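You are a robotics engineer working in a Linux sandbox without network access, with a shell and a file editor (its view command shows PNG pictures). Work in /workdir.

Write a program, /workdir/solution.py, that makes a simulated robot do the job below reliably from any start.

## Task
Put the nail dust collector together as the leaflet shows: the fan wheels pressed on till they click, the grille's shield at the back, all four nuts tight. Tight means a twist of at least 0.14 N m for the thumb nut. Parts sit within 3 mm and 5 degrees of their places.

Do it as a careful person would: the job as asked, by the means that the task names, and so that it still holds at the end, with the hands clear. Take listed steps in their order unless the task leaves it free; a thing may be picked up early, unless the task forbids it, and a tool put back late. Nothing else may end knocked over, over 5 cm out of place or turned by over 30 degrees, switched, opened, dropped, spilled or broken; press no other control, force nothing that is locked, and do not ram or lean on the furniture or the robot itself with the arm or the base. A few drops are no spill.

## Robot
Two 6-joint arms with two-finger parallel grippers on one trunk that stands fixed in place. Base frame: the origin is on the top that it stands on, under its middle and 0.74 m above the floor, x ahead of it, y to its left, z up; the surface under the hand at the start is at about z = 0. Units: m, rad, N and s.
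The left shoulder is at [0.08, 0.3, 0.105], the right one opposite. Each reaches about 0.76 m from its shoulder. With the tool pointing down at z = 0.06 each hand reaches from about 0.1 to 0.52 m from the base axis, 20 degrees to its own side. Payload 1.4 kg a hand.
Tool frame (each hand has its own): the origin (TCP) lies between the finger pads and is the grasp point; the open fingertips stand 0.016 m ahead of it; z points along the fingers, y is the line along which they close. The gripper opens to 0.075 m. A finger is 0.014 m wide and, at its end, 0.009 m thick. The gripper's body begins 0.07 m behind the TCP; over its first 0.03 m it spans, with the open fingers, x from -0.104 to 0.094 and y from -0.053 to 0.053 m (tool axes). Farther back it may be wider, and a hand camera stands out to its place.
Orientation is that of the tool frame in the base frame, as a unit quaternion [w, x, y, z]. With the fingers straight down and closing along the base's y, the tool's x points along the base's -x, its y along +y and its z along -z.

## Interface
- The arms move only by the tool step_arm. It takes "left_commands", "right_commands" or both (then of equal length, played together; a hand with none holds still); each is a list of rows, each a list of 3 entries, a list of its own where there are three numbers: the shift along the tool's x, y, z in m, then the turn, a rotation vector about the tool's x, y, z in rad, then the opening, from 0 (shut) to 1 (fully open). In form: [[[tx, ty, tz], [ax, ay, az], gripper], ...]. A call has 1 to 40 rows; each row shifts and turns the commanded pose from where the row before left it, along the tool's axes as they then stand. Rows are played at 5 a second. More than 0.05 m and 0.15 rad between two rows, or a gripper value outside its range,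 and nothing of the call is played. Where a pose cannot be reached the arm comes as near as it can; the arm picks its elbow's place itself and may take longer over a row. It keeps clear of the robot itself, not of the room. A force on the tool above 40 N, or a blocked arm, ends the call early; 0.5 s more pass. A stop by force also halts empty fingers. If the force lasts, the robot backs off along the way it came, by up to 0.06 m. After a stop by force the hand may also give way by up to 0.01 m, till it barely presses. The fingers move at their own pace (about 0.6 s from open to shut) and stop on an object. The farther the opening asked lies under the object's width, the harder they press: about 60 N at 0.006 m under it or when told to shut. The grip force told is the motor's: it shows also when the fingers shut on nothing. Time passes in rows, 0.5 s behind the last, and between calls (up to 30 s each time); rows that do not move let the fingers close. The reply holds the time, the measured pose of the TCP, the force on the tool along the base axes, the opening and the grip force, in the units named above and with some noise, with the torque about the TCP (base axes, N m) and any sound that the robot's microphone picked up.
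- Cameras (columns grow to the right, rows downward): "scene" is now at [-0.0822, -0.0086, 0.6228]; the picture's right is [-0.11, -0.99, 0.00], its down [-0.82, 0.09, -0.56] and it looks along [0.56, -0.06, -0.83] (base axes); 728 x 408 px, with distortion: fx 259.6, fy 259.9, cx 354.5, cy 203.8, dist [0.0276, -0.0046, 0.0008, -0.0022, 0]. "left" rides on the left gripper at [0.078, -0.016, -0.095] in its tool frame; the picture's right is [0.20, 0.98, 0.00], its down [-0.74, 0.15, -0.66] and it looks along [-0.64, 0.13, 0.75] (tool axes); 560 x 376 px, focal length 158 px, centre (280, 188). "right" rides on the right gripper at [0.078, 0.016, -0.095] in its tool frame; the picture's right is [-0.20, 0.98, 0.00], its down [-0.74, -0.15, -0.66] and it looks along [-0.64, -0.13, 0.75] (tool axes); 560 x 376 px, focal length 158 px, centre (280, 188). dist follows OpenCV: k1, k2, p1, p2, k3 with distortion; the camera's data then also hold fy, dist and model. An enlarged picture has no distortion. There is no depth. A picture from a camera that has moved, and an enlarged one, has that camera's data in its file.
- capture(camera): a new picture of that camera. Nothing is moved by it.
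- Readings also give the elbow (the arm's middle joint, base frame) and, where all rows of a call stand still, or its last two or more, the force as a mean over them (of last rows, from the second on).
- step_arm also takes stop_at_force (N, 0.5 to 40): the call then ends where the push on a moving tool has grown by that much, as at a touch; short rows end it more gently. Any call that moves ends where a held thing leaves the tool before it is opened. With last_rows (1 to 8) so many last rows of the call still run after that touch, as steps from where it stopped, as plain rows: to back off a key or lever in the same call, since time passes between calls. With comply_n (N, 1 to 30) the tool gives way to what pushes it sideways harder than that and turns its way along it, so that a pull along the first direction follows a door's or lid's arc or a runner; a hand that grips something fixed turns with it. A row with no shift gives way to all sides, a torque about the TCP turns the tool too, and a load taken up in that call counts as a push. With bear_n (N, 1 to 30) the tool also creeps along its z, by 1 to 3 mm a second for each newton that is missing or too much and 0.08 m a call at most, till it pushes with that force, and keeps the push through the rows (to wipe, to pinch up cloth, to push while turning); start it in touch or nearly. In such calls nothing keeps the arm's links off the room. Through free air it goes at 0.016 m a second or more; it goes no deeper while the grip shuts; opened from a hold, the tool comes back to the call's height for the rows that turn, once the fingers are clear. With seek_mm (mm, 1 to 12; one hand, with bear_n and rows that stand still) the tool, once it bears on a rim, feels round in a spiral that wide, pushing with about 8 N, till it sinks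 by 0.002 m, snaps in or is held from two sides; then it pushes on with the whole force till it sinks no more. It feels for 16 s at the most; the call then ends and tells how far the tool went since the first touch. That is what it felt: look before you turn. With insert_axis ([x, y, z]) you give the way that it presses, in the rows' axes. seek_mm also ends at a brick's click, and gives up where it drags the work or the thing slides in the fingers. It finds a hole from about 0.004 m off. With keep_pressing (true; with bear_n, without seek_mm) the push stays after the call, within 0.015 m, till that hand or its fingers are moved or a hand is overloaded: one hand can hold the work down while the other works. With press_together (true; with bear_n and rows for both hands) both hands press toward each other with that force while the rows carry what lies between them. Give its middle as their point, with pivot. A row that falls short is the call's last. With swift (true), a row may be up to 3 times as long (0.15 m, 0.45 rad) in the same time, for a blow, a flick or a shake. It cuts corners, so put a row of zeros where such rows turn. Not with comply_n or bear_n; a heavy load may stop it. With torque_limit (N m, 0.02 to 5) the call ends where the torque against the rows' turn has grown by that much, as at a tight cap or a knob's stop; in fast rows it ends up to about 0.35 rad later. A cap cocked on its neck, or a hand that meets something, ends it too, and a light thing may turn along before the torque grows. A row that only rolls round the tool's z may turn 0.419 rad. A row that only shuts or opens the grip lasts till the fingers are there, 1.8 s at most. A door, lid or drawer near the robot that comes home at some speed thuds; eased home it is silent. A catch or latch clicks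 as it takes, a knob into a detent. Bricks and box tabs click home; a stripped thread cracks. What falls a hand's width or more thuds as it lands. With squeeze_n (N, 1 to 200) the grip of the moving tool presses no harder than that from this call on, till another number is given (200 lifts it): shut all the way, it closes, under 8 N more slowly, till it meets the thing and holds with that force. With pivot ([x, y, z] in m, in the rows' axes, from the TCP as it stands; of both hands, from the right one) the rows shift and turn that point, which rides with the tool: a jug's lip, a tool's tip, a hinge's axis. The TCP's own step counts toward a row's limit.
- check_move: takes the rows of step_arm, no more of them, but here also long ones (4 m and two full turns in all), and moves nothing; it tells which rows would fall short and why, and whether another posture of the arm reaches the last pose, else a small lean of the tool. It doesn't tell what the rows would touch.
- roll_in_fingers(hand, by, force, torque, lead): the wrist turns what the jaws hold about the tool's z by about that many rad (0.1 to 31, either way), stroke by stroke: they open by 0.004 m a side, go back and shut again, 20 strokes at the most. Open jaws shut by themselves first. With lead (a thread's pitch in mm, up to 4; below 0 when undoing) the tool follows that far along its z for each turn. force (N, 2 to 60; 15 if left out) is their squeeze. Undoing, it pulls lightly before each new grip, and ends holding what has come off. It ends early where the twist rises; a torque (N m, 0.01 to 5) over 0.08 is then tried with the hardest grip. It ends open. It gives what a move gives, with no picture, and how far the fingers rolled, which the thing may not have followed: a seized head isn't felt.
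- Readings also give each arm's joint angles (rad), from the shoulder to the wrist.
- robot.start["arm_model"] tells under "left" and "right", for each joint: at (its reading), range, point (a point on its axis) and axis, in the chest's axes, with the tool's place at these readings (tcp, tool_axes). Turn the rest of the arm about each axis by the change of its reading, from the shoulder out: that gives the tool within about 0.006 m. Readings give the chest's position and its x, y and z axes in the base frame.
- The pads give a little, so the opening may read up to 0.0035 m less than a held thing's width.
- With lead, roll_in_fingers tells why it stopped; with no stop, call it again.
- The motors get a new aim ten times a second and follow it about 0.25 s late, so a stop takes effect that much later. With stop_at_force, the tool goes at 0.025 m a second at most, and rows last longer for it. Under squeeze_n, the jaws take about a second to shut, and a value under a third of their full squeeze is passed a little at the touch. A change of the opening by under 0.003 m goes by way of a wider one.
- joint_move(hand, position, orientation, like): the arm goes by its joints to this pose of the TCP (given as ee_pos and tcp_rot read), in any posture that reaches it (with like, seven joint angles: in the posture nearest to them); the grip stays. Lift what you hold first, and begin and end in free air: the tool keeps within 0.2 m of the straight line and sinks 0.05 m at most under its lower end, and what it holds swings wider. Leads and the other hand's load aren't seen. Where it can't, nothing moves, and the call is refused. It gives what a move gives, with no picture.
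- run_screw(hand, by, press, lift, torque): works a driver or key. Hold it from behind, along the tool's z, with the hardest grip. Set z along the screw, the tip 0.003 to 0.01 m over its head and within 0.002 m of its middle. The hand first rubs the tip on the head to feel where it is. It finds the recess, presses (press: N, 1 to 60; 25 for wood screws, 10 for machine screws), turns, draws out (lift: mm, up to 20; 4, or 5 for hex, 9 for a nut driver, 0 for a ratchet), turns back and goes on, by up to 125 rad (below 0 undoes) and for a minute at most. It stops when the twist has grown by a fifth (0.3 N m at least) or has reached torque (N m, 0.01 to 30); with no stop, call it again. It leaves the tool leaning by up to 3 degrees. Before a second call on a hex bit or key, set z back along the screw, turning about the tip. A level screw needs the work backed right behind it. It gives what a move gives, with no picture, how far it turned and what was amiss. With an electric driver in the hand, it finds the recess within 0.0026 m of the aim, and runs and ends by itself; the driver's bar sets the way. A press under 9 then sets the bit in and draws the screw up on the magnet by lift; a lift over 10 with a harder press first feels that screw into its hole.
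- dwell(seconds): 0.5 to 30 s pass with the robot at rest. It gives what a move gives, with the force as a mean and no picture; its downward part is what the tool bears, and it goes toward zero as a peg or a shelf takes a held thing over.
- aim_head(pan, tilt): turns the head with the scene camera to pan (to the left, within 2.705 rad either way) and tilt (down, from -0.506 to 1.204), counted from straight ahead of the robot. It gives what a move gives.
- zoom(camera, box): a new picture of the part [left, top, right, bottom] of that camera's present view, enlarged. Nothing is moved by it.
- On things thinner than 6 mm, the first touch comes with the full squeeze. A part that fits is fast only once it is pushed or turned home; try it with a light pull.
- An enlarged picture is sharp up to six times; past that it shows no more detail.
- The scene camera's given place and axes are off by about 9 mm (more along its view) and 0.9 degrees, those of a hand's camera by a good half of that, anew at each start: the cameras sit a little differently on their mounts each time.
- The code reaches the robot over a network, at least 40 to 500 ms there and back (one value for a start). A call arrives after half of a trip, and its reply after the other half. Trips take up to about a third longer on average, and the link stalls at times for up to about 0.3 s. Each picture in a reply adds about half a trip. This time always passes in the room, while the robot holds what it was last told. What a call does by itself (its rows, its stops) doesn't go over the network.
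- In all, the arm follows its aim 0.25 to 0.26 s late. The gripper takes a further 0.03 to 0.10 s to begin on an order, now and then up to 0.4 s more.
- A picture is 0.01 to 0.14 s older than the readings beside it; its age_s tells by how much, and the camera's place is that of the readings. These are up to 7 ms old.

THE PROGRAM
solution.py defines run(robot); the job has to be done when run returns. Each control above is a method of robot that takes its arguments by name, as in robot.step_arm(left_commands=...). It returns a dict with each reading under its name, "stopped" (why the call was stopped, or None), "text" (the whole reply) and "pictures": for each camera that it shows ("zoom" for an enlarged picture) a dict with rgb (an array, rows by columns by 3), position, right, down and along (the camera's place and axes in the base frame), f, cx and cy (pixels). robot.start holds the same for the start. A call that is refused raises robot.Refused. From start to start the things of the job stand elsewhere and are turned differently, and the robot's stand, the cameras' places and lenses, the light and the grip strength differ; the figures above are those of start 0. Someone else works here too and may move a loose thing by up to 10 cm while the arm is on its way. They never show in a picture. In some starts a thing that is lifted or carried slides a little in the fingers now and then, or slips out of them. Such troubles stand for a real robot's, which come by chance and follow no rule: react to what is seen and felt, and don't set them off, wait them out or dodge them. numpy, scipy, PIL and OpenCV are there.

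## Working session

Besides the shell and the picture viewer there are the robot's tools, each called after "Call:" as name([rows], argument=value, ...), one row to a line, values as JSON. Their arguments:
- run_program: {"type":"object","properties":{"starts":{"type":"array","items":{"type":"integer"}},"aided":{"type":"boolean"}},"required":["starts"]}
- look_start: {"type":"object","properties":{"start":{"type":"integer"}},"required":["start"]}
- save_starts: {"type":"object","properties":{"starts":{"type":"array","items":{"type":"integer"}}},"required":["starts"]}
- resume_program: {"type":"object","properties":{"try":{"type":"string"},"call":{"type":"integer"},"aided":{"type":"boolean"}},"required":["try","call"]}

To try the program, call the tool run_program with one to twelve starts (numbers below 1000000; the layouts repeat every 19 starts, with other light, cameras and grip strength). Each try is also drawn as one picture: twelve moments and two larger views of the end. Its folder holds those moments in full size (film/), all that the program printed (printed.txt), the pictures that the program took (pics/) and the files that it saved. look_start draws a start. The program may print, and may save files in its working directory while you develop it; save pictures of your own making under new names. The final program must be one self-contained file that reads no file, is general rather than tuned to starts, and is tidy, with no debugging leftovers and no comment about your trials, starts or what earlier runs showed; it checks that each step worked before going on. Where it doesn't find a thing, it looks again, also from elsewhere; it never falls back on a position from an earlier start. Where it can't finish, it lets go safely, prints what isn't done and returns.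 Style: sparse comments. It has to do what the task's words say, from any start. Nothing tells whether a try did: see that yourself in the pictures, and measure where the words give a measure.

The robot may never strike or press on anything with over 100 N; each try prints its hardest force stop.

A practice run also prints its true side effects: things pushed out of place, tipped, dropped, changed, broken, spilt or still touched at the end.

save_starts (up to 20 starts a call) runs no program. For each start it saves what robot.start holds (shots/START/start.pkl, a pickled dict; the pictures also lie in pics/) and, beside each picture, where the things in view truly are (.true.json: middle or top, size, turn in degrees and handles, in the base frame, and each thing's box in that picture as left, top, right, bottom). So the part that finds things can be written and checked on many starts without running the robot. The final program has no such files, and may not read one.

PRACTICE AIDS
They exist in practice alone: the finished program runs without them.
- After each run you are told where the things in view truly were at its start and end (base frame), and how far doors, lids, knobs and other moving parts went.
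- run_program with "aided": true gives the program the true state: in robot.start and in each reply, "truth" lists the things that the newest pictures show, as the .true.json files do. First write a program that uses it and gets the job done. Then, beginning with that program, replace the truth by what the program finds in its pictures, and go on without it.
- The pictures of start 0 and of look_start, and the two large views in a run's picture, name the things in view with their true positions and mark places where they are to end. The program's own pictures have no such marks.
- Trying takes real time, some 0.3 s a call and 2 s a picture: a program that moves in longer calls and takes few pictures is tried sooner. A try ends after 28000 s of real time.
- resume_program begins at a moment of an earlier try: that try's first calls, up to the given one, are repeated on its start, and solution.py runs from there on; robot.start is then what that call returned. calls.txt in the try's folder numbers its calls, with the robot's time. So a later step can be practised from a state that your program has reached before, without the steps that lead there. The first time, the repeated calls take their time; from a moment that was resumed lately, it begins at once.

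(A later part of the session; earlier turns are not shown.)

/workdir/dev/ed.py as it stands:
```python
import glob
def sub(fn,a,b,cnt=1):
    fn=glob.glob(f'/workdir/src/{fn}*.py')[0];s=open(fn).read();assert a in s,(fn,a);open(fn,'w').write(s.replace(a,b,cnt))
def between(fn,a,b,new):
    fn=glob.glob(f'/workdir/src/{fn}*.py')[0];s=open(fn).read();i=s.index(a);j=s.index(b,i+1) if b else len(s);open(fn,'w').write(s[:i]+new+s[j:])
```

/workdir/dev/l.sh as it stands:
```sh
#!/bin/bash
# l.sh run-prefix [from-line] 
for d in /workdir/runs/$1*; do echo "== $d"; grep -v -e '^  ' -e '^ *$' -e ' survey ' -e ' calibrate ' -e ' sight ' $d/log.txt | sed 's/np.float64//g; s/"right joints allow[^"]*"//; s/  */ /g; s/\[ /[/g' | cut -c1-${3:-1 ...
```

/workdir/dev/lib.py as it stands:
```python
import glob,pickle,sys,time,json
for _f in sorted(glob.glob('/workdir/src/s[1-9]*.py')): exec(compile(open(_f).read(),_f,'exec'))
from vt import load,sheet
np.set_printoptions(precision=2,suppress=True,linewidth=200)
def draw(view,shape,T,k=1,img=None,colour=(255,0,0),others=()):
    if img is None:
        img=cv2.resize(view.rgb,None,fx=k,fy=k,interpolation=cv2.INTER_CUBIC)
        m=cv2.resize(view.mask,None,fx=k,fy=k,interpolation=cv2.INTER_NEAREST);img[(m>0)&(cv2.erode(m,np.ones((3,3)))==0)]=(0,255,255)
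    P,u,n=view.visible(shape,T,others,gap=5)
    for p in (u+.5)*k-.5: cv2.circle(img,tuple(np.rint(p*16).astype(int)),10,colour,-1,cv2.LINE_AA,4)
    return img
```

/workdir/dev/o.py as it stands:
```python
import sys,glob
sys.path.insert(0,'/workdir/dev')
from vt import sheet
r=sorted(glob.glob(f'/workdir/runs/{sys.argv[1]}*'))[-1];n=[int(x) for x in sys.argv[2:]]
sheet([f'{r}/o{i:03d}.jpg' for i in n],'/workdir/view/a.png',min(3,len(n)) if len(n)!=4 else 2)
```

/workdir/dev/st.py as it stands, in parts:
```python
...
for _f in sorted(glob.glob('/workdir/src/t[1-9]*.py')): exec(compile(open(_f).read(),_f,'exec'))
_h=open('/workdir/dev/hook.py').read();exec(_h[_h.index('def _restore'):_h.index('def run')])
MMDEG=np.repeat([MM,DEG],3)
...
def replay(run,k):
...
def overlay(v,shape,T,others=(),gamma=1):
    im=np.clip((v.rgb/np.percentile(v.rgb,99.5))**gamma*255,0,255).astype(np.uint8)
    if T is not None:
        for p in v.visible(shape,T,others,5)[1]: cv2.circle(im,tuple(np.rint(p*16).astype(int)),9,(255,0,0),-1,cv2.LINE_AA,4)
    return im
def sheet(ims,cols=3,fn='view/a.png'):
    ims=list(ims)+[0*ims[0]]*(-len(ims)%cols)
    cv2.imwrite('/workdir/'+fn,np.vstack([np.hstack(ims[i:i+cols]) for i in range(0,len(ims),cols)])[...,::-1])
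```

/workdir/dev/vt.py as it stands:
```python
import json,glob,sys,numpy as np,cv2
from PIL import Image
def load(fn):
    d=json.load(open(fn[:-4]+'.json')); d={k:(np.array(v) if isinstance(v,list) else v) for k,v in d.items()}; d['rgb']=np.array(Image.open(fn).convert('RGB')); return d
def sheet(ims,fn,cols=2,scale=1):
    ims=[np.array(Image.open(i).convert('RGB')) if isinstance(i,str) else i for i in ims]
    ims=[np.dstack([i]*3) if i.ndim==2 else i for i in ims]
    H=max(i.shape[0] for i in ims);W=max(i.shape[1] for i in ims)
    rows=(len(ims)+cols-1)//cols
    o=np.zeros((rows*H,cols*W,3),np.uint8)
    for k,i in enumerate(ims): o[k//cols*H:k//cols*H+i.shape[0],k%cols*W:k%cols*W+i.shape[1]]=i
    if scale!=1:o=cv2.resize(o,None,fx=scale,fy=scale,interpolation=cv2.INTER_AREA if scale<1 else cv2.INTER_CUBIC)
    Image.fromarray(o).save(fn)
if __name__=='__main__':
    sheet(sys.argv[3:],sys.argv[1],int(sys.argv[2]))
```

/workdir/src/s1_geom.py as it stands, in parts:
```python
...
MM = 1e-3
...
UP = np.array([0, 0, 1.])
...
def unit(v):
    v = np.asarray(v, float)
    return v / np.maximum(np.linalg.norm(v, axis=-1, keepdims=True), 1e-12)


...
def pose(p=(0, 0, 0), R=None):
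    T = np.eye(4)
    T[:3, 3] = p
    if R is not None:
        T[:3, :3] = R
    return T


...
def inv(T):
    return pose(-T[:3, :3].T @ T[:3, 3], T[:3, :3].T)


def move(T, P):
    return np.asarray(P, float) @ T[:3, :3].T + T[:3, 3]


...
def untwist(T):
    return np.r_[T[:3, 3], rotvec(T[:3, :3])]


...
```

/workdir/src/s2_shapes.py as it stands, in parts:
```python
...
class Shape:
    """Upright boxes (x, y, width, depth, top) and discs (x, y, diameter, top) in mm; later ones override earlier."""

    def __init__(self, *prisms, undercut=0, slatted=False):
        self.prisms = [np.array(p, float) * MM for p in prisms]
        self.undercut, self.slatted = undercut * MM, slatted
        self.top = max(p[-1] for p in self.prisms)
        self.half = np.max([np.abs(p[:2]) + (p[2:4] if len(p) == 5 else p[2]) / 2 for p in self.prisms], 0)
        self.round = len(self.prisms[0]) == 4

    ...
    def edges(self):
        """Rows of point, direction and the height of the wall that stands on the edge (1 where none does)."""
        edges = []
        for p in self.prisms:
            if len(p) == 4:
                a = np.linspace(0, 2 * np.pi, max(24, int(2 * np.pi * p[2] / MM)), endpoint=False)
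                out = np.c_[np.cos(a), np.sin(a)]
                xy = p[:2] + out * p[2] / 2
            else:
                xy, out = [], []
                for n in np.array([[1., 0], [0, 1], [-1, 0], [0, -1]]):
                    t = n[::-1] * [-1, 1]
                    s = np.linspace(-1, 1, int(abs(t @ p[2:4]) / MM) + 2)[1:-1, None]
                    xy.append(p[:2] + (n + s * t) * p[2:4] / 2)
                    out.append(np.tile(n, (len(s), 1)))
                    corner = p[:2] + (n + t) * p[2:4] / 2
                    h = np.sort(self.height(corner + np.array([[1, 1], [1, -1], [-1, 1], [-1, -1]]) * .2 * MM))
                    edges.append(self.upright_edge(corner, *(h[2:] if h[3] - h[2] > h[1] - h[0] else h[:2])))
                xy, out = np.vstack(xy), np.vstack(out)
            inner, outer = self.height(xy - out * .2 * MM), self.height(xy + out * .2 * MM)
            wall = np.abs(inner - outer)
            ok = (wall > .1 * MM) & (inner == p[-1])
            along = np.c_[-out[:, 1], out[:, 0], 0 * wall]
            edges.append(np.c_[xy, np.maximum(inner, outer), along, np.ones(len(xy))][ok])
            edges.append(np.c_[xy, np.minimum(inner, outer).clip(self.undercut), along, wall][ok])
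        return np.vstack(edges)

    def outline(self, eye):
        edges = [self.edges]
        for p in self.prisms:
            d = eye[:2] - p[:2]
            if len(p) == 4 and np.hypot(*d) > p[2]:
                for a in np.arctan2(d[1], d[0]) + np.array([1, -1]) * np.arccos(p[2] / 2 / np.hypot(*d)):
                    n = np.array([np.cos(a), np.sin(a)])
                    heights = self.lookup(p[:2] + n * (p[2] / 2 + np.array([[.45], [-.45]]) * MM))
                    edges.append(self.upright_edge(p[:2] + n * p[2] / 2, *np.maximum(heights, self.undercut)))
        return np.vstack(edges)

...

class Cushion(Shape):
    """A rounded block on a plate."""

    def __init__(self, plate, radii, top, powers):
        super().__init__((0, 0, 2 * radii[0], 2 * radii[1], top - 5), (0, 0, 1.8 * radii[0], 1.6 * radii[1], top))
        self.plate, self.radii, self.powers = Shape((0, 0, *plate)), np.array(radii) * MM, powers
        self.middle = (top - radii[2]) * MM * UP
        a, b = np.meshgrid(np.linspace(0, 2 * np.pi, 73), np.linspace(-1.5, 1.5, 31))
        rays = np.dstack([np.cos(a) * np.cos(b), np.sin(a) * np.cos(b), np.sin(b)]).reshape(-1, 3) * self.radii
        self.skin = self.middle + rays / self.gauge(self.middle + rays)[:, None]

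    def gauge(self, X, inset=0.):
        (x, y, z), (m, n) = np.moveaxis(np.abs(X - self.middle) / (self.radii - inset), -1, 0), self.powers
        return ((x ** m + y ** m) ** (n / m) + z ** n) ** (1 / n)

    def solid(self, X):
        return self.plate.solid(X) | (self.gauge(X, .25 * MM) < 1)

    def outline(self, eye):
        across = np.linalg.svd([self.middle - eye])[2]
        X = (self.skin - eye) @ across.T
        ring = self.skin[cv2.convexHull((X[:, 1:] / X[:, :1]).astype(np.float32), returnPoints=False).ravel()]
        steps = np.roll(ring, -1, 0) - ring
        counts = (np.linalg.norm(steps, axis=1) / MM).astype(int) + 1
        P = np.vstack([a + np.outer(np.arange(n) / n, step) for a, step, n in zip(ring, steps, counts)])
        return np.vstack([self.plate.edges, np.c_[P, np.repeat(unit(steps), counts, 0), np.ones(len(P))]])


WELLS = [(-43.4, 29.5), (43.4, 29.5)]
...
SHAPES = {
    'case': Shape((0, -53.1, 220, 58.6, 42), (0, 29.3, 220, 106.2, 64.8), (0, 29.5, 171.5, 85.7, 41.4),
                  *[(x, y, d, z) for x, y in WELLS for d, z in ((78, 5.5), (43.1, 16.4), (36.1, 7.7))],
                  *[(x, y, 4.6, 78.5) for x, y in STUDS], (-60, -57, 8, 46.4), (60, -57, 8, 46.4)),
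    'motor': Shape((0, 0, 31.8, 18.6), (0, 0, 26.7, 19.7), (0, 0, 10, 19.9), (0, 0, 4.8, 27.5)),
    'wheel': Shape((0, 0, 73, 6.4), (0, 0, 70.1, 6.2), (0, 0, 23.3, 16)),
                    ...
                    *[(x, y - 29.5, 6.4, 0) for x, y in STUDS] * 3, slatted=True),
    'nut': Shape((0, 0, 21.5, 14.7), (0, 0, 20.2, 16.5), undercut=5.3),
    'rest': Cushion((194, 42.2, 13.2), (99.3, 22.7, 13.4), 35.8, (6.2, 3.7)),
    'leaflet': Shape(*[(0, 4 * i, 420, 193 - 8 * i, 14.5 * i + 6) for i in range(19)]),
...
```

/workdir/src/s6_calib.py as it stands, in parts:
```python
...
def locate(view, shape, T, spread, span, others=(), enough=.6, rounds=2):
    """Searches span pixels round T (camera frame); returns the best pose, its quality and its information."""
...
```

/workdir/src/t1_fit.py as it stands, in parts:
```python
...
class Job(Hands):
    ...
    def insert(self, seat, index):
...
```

```bash
cd /workdir; dev/l.sh 037 60 150; cat dev/tr.py; ls runs/037_start2/film | tail -3
```

```text
== /workdir/runs/037_start2
698 1243s settled 0.45 
699 1243s held 0.4 0.74 [-0. 0. -0. 0. -0. -0.] #17
700 1243s measure grille 0.62 [-0.2 -0.1 -1.8 0.7 0.2 -0.1] #18
700 1243s hover [1.2 0.2 6.3 0.2 -0. 0.1] 
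701 1248s dipped [-0.4 0.7 8.3 0.7 0.3 0. ] [-5.9, -0.6, 2.3] 
703 1250s measure grille 0.6 [0.5 -0.7 -0.8 -0.1 0.3 0.1] #19
711 1268s settled 0.92 
712 1268s held 0.4 0.75 [0. -0. -0. -0.1 -0. -0. ] #20
713 1268s measure grille 0.63 [0.7 -0.1 -1.7 0.1 0.1 -0.1] #21
713 1268s hover [0.9 0.7 7.2 0.4 -0.5 -0. ] 
718 1281s settled 0.61 
719 1281s held 0.4 0.73 [0. 0. -0. -0. -0. -0.] #22
720 1281s measure grille 0.62 [0.8 -1.2 -0.4 -0.1 0.3 -0.2] #23
720 1281s hover [0.9 0.5 4. -0.2 -0. 0.1] 
726 1295s settled 0.56 
727 1295s held 0.4 0.77 [0. -0. 0. -0.1 0. -0. ] #24
728 1295s measure grille 0.61 [-0.5 1.3 -1.2 -0.1 0.1 0.2] #25
728 1295s hover [-1. 2.5 5. -0.4 0. -0.3] 
736 1313s settled 1.17 
737 1313s held 0.4 0.77 [0. -0.1 0.1 -0.1 0.1 0. ] #26
738 1313s measure grille 0.64 [0.1 0. -0.5 0. 0. 0. ] #27
738 1313s hover [0.5 1.2 6.5 0.2 0.2 0.4] 
739 1317s dipped [0.9 -0.2 6.1 0.2 0.1 0.4] [-3.3, 0.3, 2.8] 
741 1319s measure grille 0.63 [-0.6 0.5 -0.9 0.2 0.4 0.1] #28
749 1337s settled 0.97 
750 1337s held 0.4 0.7 [0. 0. -0.1 0.1 -0.3 -0. ] #29
751 1337s measure grille 0.58 [0.9 -0.8 -0.8 -0.3 0.1 -0.2] #30
751 1337s hover [-1. -1.6 2.6 -0.7 -0.6 0.1] 
759 1356s settled 0.85 
760 1356s held 0.4 0.72 [0. -0. 0. -0. -0. -0.] #31
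761 1356s measure grille 0.62 [1. 0.3 -2.5 0.7 0.1 0.1] #32
761 1356s hover [-0.8 1. 8.6 1. -0.1 0. ] 
768 1373s settled 0.73 
769 1373s held 0.4 0.73 [0.1 -0. 0. 0. -0.6 -0. ] #33
770 1373s measure grille 0.59 [-0.4 -0.7 -1. -0.2 0.1 -0. ] #34
770 1373s hover [-1.8 0.4 1.5 -1.1 -0.7 0.1] 
771 1379s dipped [-0.5 1.1 5.1 -0.6 -0.7 0.2] [-10.2, -3.7, 1.6] 
773 1381s measure grille 0.63 [0.3 1.2 -0.7 0.1 0.6 0.5] #35
781 1399s settled 0.34 
782 1399s held 0.4 0.71 [-0. 0.1 -0.1 0.1 -0. -0.1] #36
783 1399s measure grille 0.6 [0.2 -1.3 -0.9 -0.2 0.3 -0.3] #37
783 1399s hover [-0.6 -2.8 4.9 -0.5 -0.2 0.3] 
791 1417s settled 1.09 
792 1417s held 0.4 0.74 [0. -0. 0.1 -0.1 -0.1 0. ] #38
793 1417s measure grille 0.64 [0.2 0.4 -1.3 -0.1 0.2 0. ] #39
793 1417s hover [-0.2 -0.7 7.6 0.6 -0.1 -0. ] 
797 1427s settled 0.6 
798 1427s held 0.4 0.73 [-0. 0. -0. -0. 0. -0.] #40
799 1427s measure grille 0.62 [0.7 0.4 -2.4 1. 0. -0.3] #41
799 1427s hover [0.2 -0.4 8.6 1.2 -0.2 0.3] 
802 1436s settled 0.4 
803 1436s held 0.4 0.68 [0. 0.1 -0.2 0.1 -0.1 0. ] #42
804 1436s measure grille 0.59 [-0.1 -1.1 -2.3 0.6 0. -0. ] #43
804 1436s hover [-0.4 -1.6 3.9 -0.6 -0.1 0.2] 
805 1442s dipped [-2.2 -0.2 2.2 -0.9 0.4 0.2] [-6.5, -1.4, 1.0] 
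809 1446s measure grille 0.59 [0.3 -0.9 0.6 -0.3 0.5 0.4] #44
810 1446s measure rest 0.77 [-2.4 -1.7 -2.3 -1.1 -0.3 -0.2] #45
810 1446s seated rest 0.77 [-2.4 -1.7 -2.3 -1.1 -0.3 -0.2] 
810 1446s CHECKPOINT 10 
810 1446s real 431 cpu 77 
import pickle,sys,numpy as np
L,V=pickle.load(open(f'/workdir/runs/{sys.argv[1]}/log.pkl','rb'))
lo,hi=int(sys.argv[2]),int(sys.argv[3]); names=sys.argv[4:]
for n,name,k,r in L:
    if lo<=n<=hi and 'truth' in r and name in('zoom','capture') :
        print(n,name,'; '.join(f"{t['name'][-6:]} {np.round(np.array(t['centre'])*1000).astype(int).tolist()} z{t['foot_top_z']} yaw{t['yaw']} tilt{t['tilt']}" for t in r['truth'] if any(x in t['name'] for x in names)))
09_1318s.png
10_1387s.png
11_1451s.png
```

```bash
cd /workdir; python3 dev/tr.py 037_start2 650 810 rest case grille | awk 'NR%3==0' | cut -c1-230; head -32 runs/037_start2/log.txt | cut -c1-120; python3 dev/o.py 037_start2 17 18 23 32 44 45
```

```text
661 zoom r case [393, -184, 41] z[0.0, 0.081] yaw111.0 tilt0; grille [367, -195, 81] z[0.067, 0.095] yaw111.0 tilt0; t rest [448, -165, 71] z[0.052, 0.09] yaw-68.0 tilt2
673 zoom r case [393, -184, 41] z[0.0, 0.081] yaw111.0 tilt0; grille [367, -195, 81] z[0.067, 0.095] yaw111.0 tilt0; t rest [448, -165, 73] z[0.054, 0.092] yaw-68.0 tilt2
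686 zoom r case [393, -184, 41] z[0.0, 0.081] yaw111.0 tilt0; grille [367, -195, 81] z[0.067, 0.095] yaw111.0 tilt0; t rest [448, -166, 75] z[0.056, 0.093] yaw-68.0 tilt2
697 zoom r case [393, -184, 41] z[0.0, 0.081] yaw111.0 tilt0; grille [367, -195, 81] z[0.067, 0.095] yaw111.0 tilt0; t rest [449, -168, 72] z[0.053, 0.091] yaw-68.0 tilt2
703 zoom r case [393, -184, 41] z[0.0, 0.081] yaw111.0 tilt0; grille [367, -195, 81] z[0.067, 0.095] yaw111.0 tilt0; t rest [448, -168, 78] z[0.059, 0.097] yaw-69.0 tilt1
719 zoom r case [393, -184, 41] z[0.0, 0.081] yaw111.0 tilt0; grille [367, -195, 81] z[0.067, 0.095] yaw111.0 tilt0; t rest [450, -165, 72] z[0.053, 0.092] yaw-69.0 tilt1
728 zoom r case [393, -184, 41] z[0.0, 0.081] yaw111.0 tilt0; grille [367, -195, 81] z[0.067, 0.095] yaw111.0 tilt0; t rest [450, -164, 73] z[0.053, 0.092] yaw-69.0 tilt1
741 zoom r case [393, -184, 41] z[0.0, 0.081] yaw111.0 tilt0; grille [367, -195, 81] z[0.067, 0.095] yaw111.0 tilt0; t rest [448, -167, 75] z[0.057, 0.094] yaw-68.0 tilt1
760 zoom r case [393, -184, 41] z[0.0, 0.081] yaw111.0 tilt0; grille [367, -195, 81] z[0.067, 0.095] yaw111.0 tilt0; t rest [449, -165, 74] z[0.055, 0.093] yaw-69.0 tilt1
770 zoom r case [393, -184, 41] z[0.0, 0.081] yaw111.0 tilt0; grille [367, -195, 81] z[0.067, 0.095] yaw111.0 tilt0; t rest [449, -163, 70] z[0.052, 0.087] yaw-69.0 tilt0
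783 zoom r case [393, -184, 41] z[0.0, 0.081] yaw111.0 tilt0; grille [367, -195, 81] z[0.067, 0.095] yaw111.0 tilt0; t rest [446, -165, 73] z[0.055, 0.091] yaw-68.0 tilt1
798 zoom r case [393, -184, 41] z[0.0, 0.081] yaw111.0 tilt0; grille [367, -195, 81] z[0.067, 0.095] yaw111.0 tilt0; t rest [448, -166, 73] z[0.054, 0.092] yaw-68.0 tilt1
804 zoom r case [393, -184, 41] z[0.0, 0.081] yaw111.0 tilt0; grille [367, -195, 81] z[0.067, 0.095] yaw111.0 tilt0; t rest [447, -166, 69] z[0.051, 0.088] yaw-69.0 tilt1
624 0s bring rest inf [(np.float64(2.3), None)] [-0.2  0.  -0. ] 
627 1104s measure rest 0.76 [-12.8 -14.2  -4.3  -4.5   0.6  -0.6] #1
627 1104s bring rest inf [(np.float64(2.4), None)] [-0.2  0.  -0. ] 
630 1108s measure rest 0.67 [ 1.6  1.9 -4.8 -3.1  0.5 -0.1] #2
632 1114s pressed [ 0.3 -0.7 -4.2] 
633 1120s dragged [-196.1   39.4   -0. ] [-201.9   36.     0. ] 
636 1123s measure rest 0.63 [-4.6 -0.3 -3.4 -2.3  0.7 -0.4] #3
636 1123s fetch rest [ 523.3 -400.7] [np.float64(0.4), np.float64(1.3), np.float64(2.3)] 
639 1132s measure rest 0.69 [-4.6  1.7  1.1  0.4  1.3  0.1] #4
648 1149s at grasp rest 1.0 [ 1.7 -1.3  2.3 -0.1  0.2  0.1] [-0.1 -1.4  1.4 -0.2  0.9  0.9] 
649 1150s grip 45.4 52.7 [ 0.6 -0.   1.9 -0.   0.   0. ] 
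651 1152s held 1 0.7 [ 0.7 -0.  -3.   0.  -0.6  0.2] #5
651 1152s turn 0.2 
656 1163s measure grille 0.68 [-0.1  1.2 -1.7  0.2  0.6  0.2] #6
660 1172s settled 0.45 
661 1172s held 0.4 0.76 [ 0.1  0.2 -0.  -0.  -0.1 -0.1] #7
662 1172s measure grille 0.65 [ 1.1 -0.3 -2.4  0.7  0.1 -0.3] #8
662 1172s hover [ 0.2 -0.1  5.9  0.5 -0.4  0.2] 
663 1177s dipped [ 0.6  0.4  8.   0.6 -0.6  0.4] [-0.2, 0.0, 4.7]  
665 1178s measure grille 0.65 [-0.  -0.8 -0.2 -0.2  0.7  0.4] #9
672 1194s settled 0.36 
673 1194s held 0.4 0.76 [ 0.  -0.   0.1 -0.  -0.2 -0.1] #10
674 1194s measure grille 0.63 [ 0.8  0.1 -1.3 -0.   0.5  0. ] #11
674 1194s hover [ 0.2 -0.1  5.9  0.3 -0.1  0. ] 
675 1199s dipped [ 0.6  0.4  6.   0.4 -0.2  0. ] [-5.1, -2.3, 3.1]  
677 1200s measure grille 0.62 [ 0.5  0.4 -0.7  0.   0.6 -0.1] #12
685 1218s settled 1.04 
686 1218s held 0.4 0.74 [ 0.  -0.  -0.  -0.1 -0.2 -0. ] #13
687 1218s measure grille 0.6 [ 0.4 -0.8 -0.9 -0.3  0.2 -0.3] #14
687 1218s hover [ 0.9 -0.6  6.5  0.  -0.6  0.5] 
695 1237s settled 0.86 
696 1237s held 0.4 0.74 [ 0.   0.  -0.1 -0.  -0.1 -0. ] #15
```

View /workdir/view/a.png

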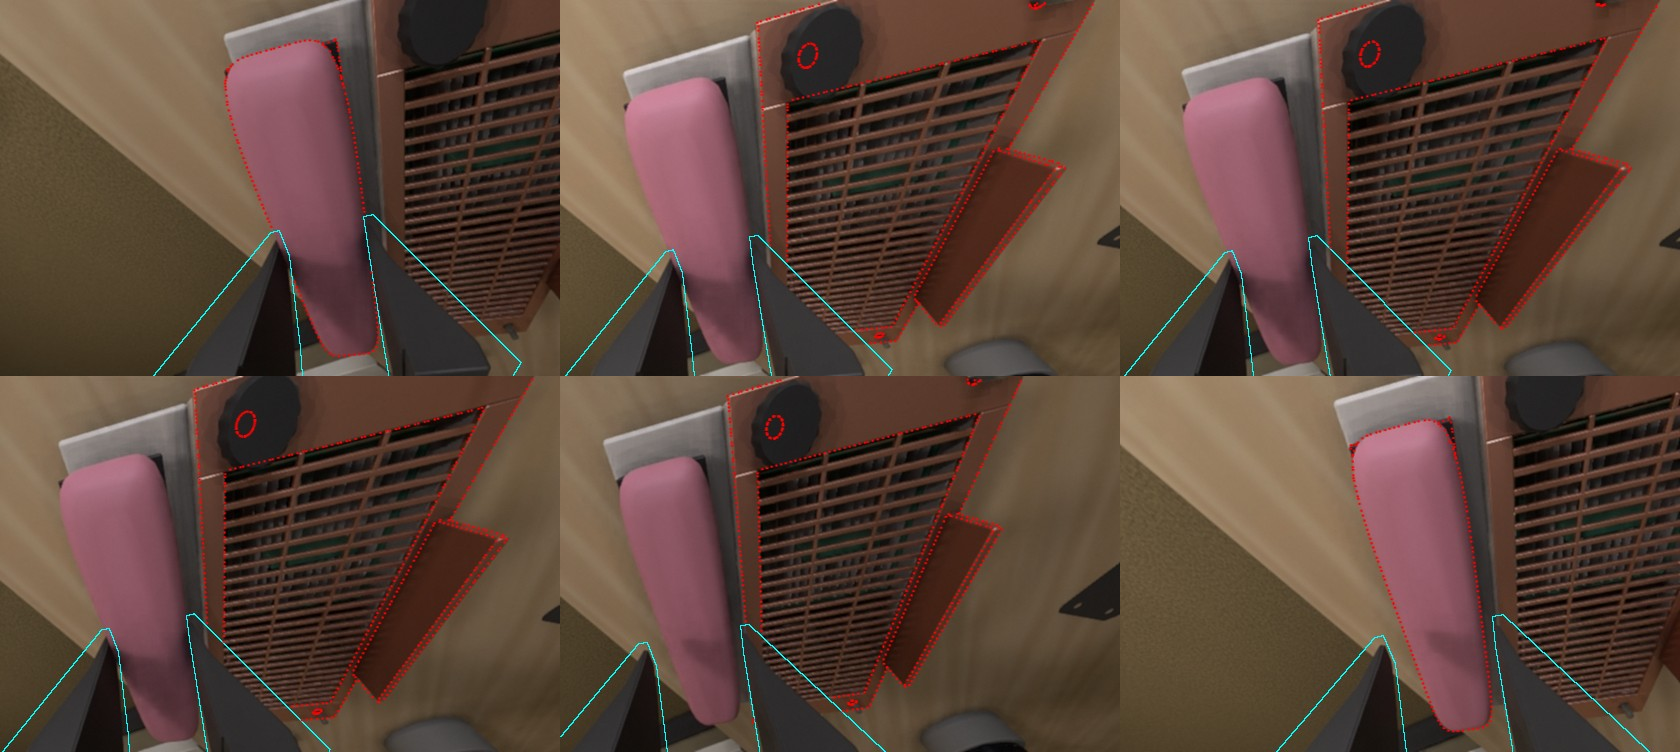

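```bash
cd /workdir; sed -n 1,44p runs/036_start2/log.txt | cut -c1-130; python3 dev/o.py 036_start2 7 8 9 10 11 12
```

```text
497 0s fetch nut [172.5 -92.4] [np.float64(2.1), np.float64(2.1), np.float64(2.1)] 
500 820s measure nut 0.54 [ 0.8 -2.  -0.8 -3.8  1.7  0.2] #1
503 828s at grasp nut 0.7 [-0.5  0.6 -0.2 -0.5 -0.4  0. ] [-0.3 -0.3  0.4 -0.2  0.4 -0.1] 
504 829s grip 20.5 52.8 [-0.2  0.   0.6 -0.  -0.2  0. ] 
506 830s held 1 0.4 [ 0.5  0.1  0.2  1.1 -3.5  0.2] #2
506 830s turn 2.0 
510 838s measure grille 0.66 [ 0.7 -3.2 -1.4 -0.1  0.   0.2] #3
511 838s held 0.4 0.33 [ 0.2 -0.3  0.3 -1.  -2.4  0.1] #4
511 838s stud 0.25 [-0.6 -0.9] #5
520 858s settled 1.29 
521 860s dipped [-0.2 -0.2 12.2  0.1  0.1  0.1] [-5.2, -0.5, 3.6]  
522 865s stirred [-0.8 -1.6  6.6 -0.9  0.4  0.3] [-0.5, 0.2, 3.6] 
529 876s measure nut 0.29 [-0.2 -1.7 -0.5 -0.5 -0.1  0.3] #6
533 888s stroke 3.8 False 20.8 [-1.6 -0.6] [ 1.3  0.   2.9  0.4  0.3 -0.7] 
537 895s measure nut 0.24 [ 5.9 -0.5 -4.3 -0.4 -2.9 -0.1] #7
540 901s stroke 3.8 False 0.1 [ 1.9 -8.2] [ 7.2 -1.3 -0.3  0.6  0.7  0.3] 
544 904s measure nut 0.3 [-7.   0.9  1.9  0.4  2.7  0.1] #8
548 917s stroke 7.5 False 21.2 [-1.7  8. ] [ 1.1  0.1  1.9  0.3  0.2 -0.9] 
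553 925s measure nut 0.29 [ 0.3  0.1  1.1  0.1  0.3 -0.1] #9
556 936s stroke 11.2 False 20.7 [0.  0.5] [ 1.2  0.3 -0.7 -0.   0.6 -0.7] 
560 943s measure nut 0.26 [ 0.4 -0.3 -0.3 -0.  -0.4 -0.1] #10
563 952s stroke 15.0 False 20.4 [-0.1 -0.7] [ 4.   0.5  1.2  0.5  0.8 -0.7] 
567 960s measure nut 0.27 [ 1.7 -0.   1.9  0.1  0.1 -0.1] #11
570 970s stroke 18.8 False 20.5 [ 0.3 -0.2] [ 5.6 -0.1 -1.5  0.   1.5 -0.9] 
574 977s measure nut 0.26 [ 1.1 -0.1  1.9 -0.   0.1  0. ] #12
577 987s stroke 22.5 False 20.7 [0.1 0.4] [ 2.6  0.2 -0.5  0.3  0.8 -0.8] 
581 994s measure nut 0.27 [ 1.  -0.1  0.6  0.1  0.  -0.1] #13
584 1004s stroke 26.2 False 20.6 [ 0.2 -0.4] [ 2.8  0.1  2.   0.6  1.  -1. ] 
588 1011s measure nut 0.3 [ 0.9 -0.5  1.5  0.   0.  -0. ] #14
591 1021s stroke 30.0 False 20.6 [-0.3  0.1] [ 4.6  0.2 -3.7  0.2  1.6 -0.4] 
595 1028s measure nut 0.31 [ 0.7  0.1  0.9  0.1 -0.1 -0.1] #15
598 1038s stroke 33.8 False 20.7 [0.2 0. ] [ 2.5  0.3 -0.9  0.3  0.7 -0.4] 
602 1045s measure nut 0.28 [ 1.2  0.2  1.6  0.2  0.2 -0.1] #16
605 1061s stroke 37.5 False 20.8 [0.4 0.1] [ 4.  -0.  -0.6  0.5  1.5 -0.5] 
609 1068s measure nut 0.27 [ 1.5 -0.8  1.4 -0.1 -0.   0.1] #17
612 1076s STOPPED step_arm stopped in row 10 (right hand): the torque grew by the amount asked; the commanded pose is now the meas
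612 1076s stroke 38.6 True 20.8 [-0.4 -0.6] [ 4.1  0.8 -0.8 -0.7  1.1 -2.6] 
618 1084s measure nut 0.3 [ 1.2 -0.2  1.6  0.1  0.2 -0.1] #18
621 1093s STOPPED step_arm stopped in row 17 (right hand): the torque grew by the amount asked; the commanded pose is now the meas
621 1093s wring stopped in row 17 (r [-0.1  0.   0.1 -0.  -0.1 13.6] 
622 1096s STOPPED step_arm stopped in row 6 (right hand): the torque grew by the amount asked; the commanded pose is now the measu
622 1096s wring stopped in row 6 (ri [-0.5 -0.1  0.1  0.1 -0.   2.6] 
622 1096s tight 38.6 
624 1098s CHECKPOINT 9 
```

View /workdir/view/a.png

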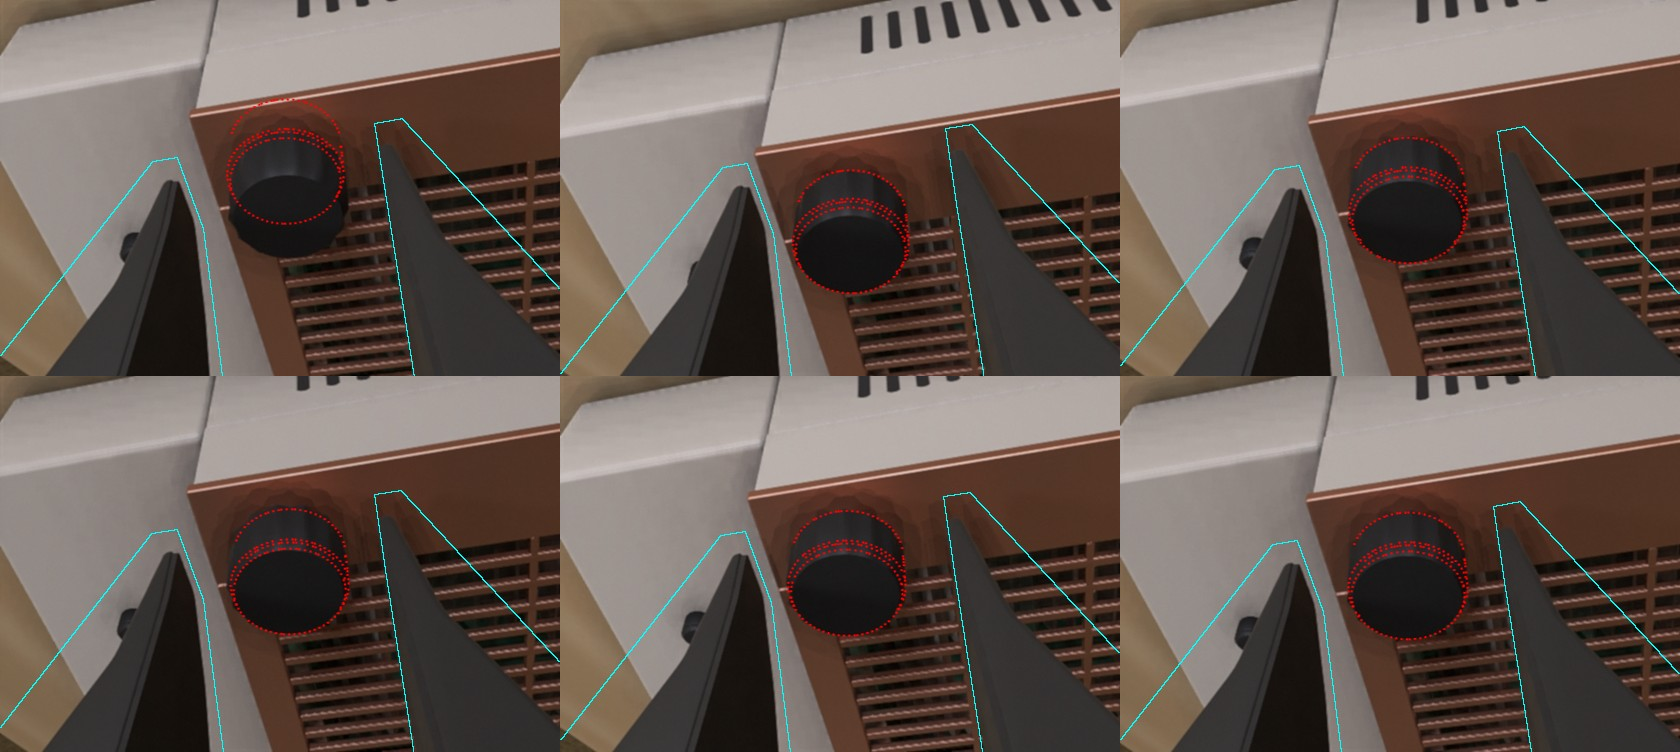

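```bash
cd /workdir; cat > /tmp/p.py <<'E'
import sys; sys.path.insert(0,'/workdir/dev')
from ed import *
sub('s2','''    def __init__(self, *prisms, undercut=0, slatted=False):
        self.prisms = [np.array(p, float) * MM for p in prisms]
        self.undercut, self.slatted = undercut * MM, slatted''','''    def __init__(self, *prisms, slatted=False):
        self.prisms, self.slatted = [np.array(p, float) * MM for p in prisms], slatted''')
sub('s2','np.minimum(inner, outer).clip(self.undercut)','np.minimum(inner, outer)')
sub('s2','*np.maximum(heights, self.undercut)','*heights')
between('s2','''        across = np.linalg.svd([self.middle''','''

WELLS''','''        return np.vstack([self.plate.edges, silhouette(self.skin, eye)])
''')
sub('s2','''class Cushion(Shape):''','''def silhouette(skin, eye):
    X = (skin - eye) @ np.linalg.svd([skin.mean(0) - eye])[2].T
    ring = skin[cv2.convexHull((X[:, 1:] / X[:, :1]).astype(np.float32), returnPoints=False).ravel()]
    steps = np.roll(ring, -1, 0) - ring
    counts = (np.linalg.norm(steps, axis=1) / MM * 2).astype(int) + 1
    P = np.vstack([a + np.outer(np.arange(n) / n, step) for a, step, n in zip(ring, steps, counts)])
    return np.c_[P, np.repeat(unit(steps), counts, 0), np.ones(len(P))]


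class Knob(Shape):
    """Too dark to show more than its outline, which begins at the height of its underside."""

    def __init__(self, underside, *discs):
        super().__init__(*discs)
        a = np.linspace(0, 2 * np.pi, 96, endpoint=False)
        rings = [(self.prisms[0][2], underside * MM)] + [p[2:] for p in self.prisms]
        self.skin = np.vstack([np.c_[np.cos(a) * d / 2, np.sin(a) * d / 2, 0 * a + z] for d, z in rings])

    def outline(self, eye):
        return silhouette(self.skin, eye)


class Cushion(Shape):''')
sub('s2',"'nut': Shape((0, 0, 21.5, 14.7), (0, 0, 20.2, 16.5), undercut=5.3),","'nut': Knob(5.3, (0, 0, 21.5, 14.7), (0, 0, 20.2, 16.5)),")
sub('s2',"Cushion((194, 42.2, 13.2), (99.3, 22.7, 13.4), 35.8, (6.2, 3.7))","Cushion((192, 41.7, 13), (98.2, 22.5, 13.2), 35.4, (6.2, 3.7))")
E
python3 /tmp/p.py; cat > dev/t19.py <<'E'
import os,sys; os.chdir('/workdir'); sys.path.insert(0,'dev')
from st import *
ks=[('036',k) for k in (1,2,4,6,7,8,9,12,15,18)]+[('031',k) for k in (2,4,6,8)]+[('032',k) for k in (1,3,5,7)]
S=SHAPES['nut'];ims=[];rs=np.random.default_rng(1)
for r,k in ks:
    v,T,_=replay(f'runs/{r}_start2',k)
    sp=[.004,.004,.001,.004,.004,.001]
    T0,q0,_=locate(v,S,T,sp,.008*v.f/T[2,3],rounds=2)
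    out=[]
    for i in range(8):
        G=T0@pose(rs.normal(size=3)*[.003,.003,.001]);T1,q,_=locate(v,S,G,sp,min(70,.008*v.f/T[2,3]),rounds=1,enough=.5)
        d=np.linalg.norm(unit(move(T1,.01*UP))-unit(move(T0,.01*UP)))*T0[2,3]/MM
        out.append(f'{q:.2f}/{d:.1f}')
    print(r,k,round(q0,2),untwist(inv(T)@T0)[:3]/MM,*out)
    ims.append(overlay(v,S,T0,gamma=.7)[:, 80:480])
sheet(ims,5)
E
python3 dev/t19.py
```

```text
036 1 0.72 [-0.05 -0.08  0.1 ] 0.67/0.0 0.71/0.0 0.70/0.0 0.72/0.0 0.70/0.0 0.65/0.1 0.70/0.1 0.66/0.0
036 2 0.64 [-0.12 -0.5   0.46] 0.67/0.1 0.65/0.0 0.65/0.1 0.61/0.1 0.59/0.2 0.65/0.1 0.65/0.1 0.66/0.0
036 4 0.64 [ 0.07 -0.23  0.12] 0.64/0.1 0.64/0.1 0.70/0.1 0.68/0.1 0.64/0.1 0.68/0.0 0.55/0.1 0.57/0.1
036 6 0.56 [ 2.24 -0.49  2.47] 0.52/0.0 0.55/0.0 0.55/0.0 0.55/0.0 0.56/0.0 0.54/0.0 0.55/0.1 0.50/0.0
036 7 0.61 [-3.82  0.02  5.94] 0.57/0.0 0.55/0.1 0.62/0.0 0.58/0.1 0.57/0.1 0.59/0.1 0.59/0.0 0.58/0.1
036 8 0.65 [-0.19 -0.01 -0.21] 0.53/0.1 0.67/0.0 0.59/0.2 0.62/0.0 0.67/0.1 0.62/0.1 0.57/0.0 0.53/0.1
036 9 0.6 [ 0.53 -0.37  0.91] 0.60/0.0 0.58/0.0 0.60/0.0 0.61/0.0 0.52/0.1 0.54/0.1 0.54/0.1 0.53/0.0
036 12 0.52 [ 0.55 -0.29  0.67] 0.51/0.1 0.52/0.0 0.53/0.1 0.50/0.1 0.52/0.0 0.55/0.1 0.53/0.1 0.51/0.1
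036 15 0.63 [ 0.67 -0.31  0.81] 0.54/0.2 0.51/0.1 0.57/0.1 0.59/0.1 0.58/0.1 0.58/0.1 0.64/0.1 0.56/0.1
036 18 0.56 [ 0.16 -0.03  0.15] 0.52/0.0 0.53/0.0 0.53/0.0 0.51/0.1 0.51/0.1 0.53/0.1 0.54/0.0 0.52/0.1
031 2 0.59 [ 1.39 -0.61  1.48] 0.60/0.0 0.53/0.1 0.51/0.1 0.59/0.0 0.54/0.1 0.61/0.0 0.61/0.0 0.54/0.1
031 4 0.68 [0.81 0.   0.3 ] 0.66/0.1 0.68/0.0 0.66/0.2 0.63/0.2 0.69/0.1 0.67/0.0 0.65/0.0 0.69/0.0
031 6 0.63 [ 0.59 -0.24  0.16] 0.54/0.1 0.60/0.1 0.62/0.0 0.60/0.0 0.60/0.1 0.61/0.1 0.61/0.2 0.59/0.1
031 8 0.64 [ 0.86 -0.26  0.43] 0.64/0.0 0.68/0.0 0.60/0.1 0.64/0.0 0.65/0.0 0.64/0.0 0.61/0.2 0.62/0.1
032 1 0.67 [ 0.46 -0.01 -0.03] 0.63/0.0 0.65/0.1 0.66/0.1 0.69/0.1 0.67/0.1 0.55/0.2 0.67/0.1 0.64/0.1
032 3 0.65 [ 0.71 -0.15  0.25] 0.69/0.1 0.64/0.1 0.63/0.1 0.65/0.0 0.64/0.1 0.64/0.1 0.66/0.1 0.61/0.2
032 5 0.65 [ 0.75 -0.31  0.31] 0.57/0.1 0.60/0.1 0.61/0.1 0.53/0.1 0.66/0.0 0.60/0.1 0.58/0.1 0.60/0.1
032 7 0.65 [ 0.69 -0.12  0.2 ] 0.70/0.1 0.65/0.1 0.65/0.1 0.66/0.0 0.64/0.0 0.66/0.0 0.66/0.1 0.65/0.0
```

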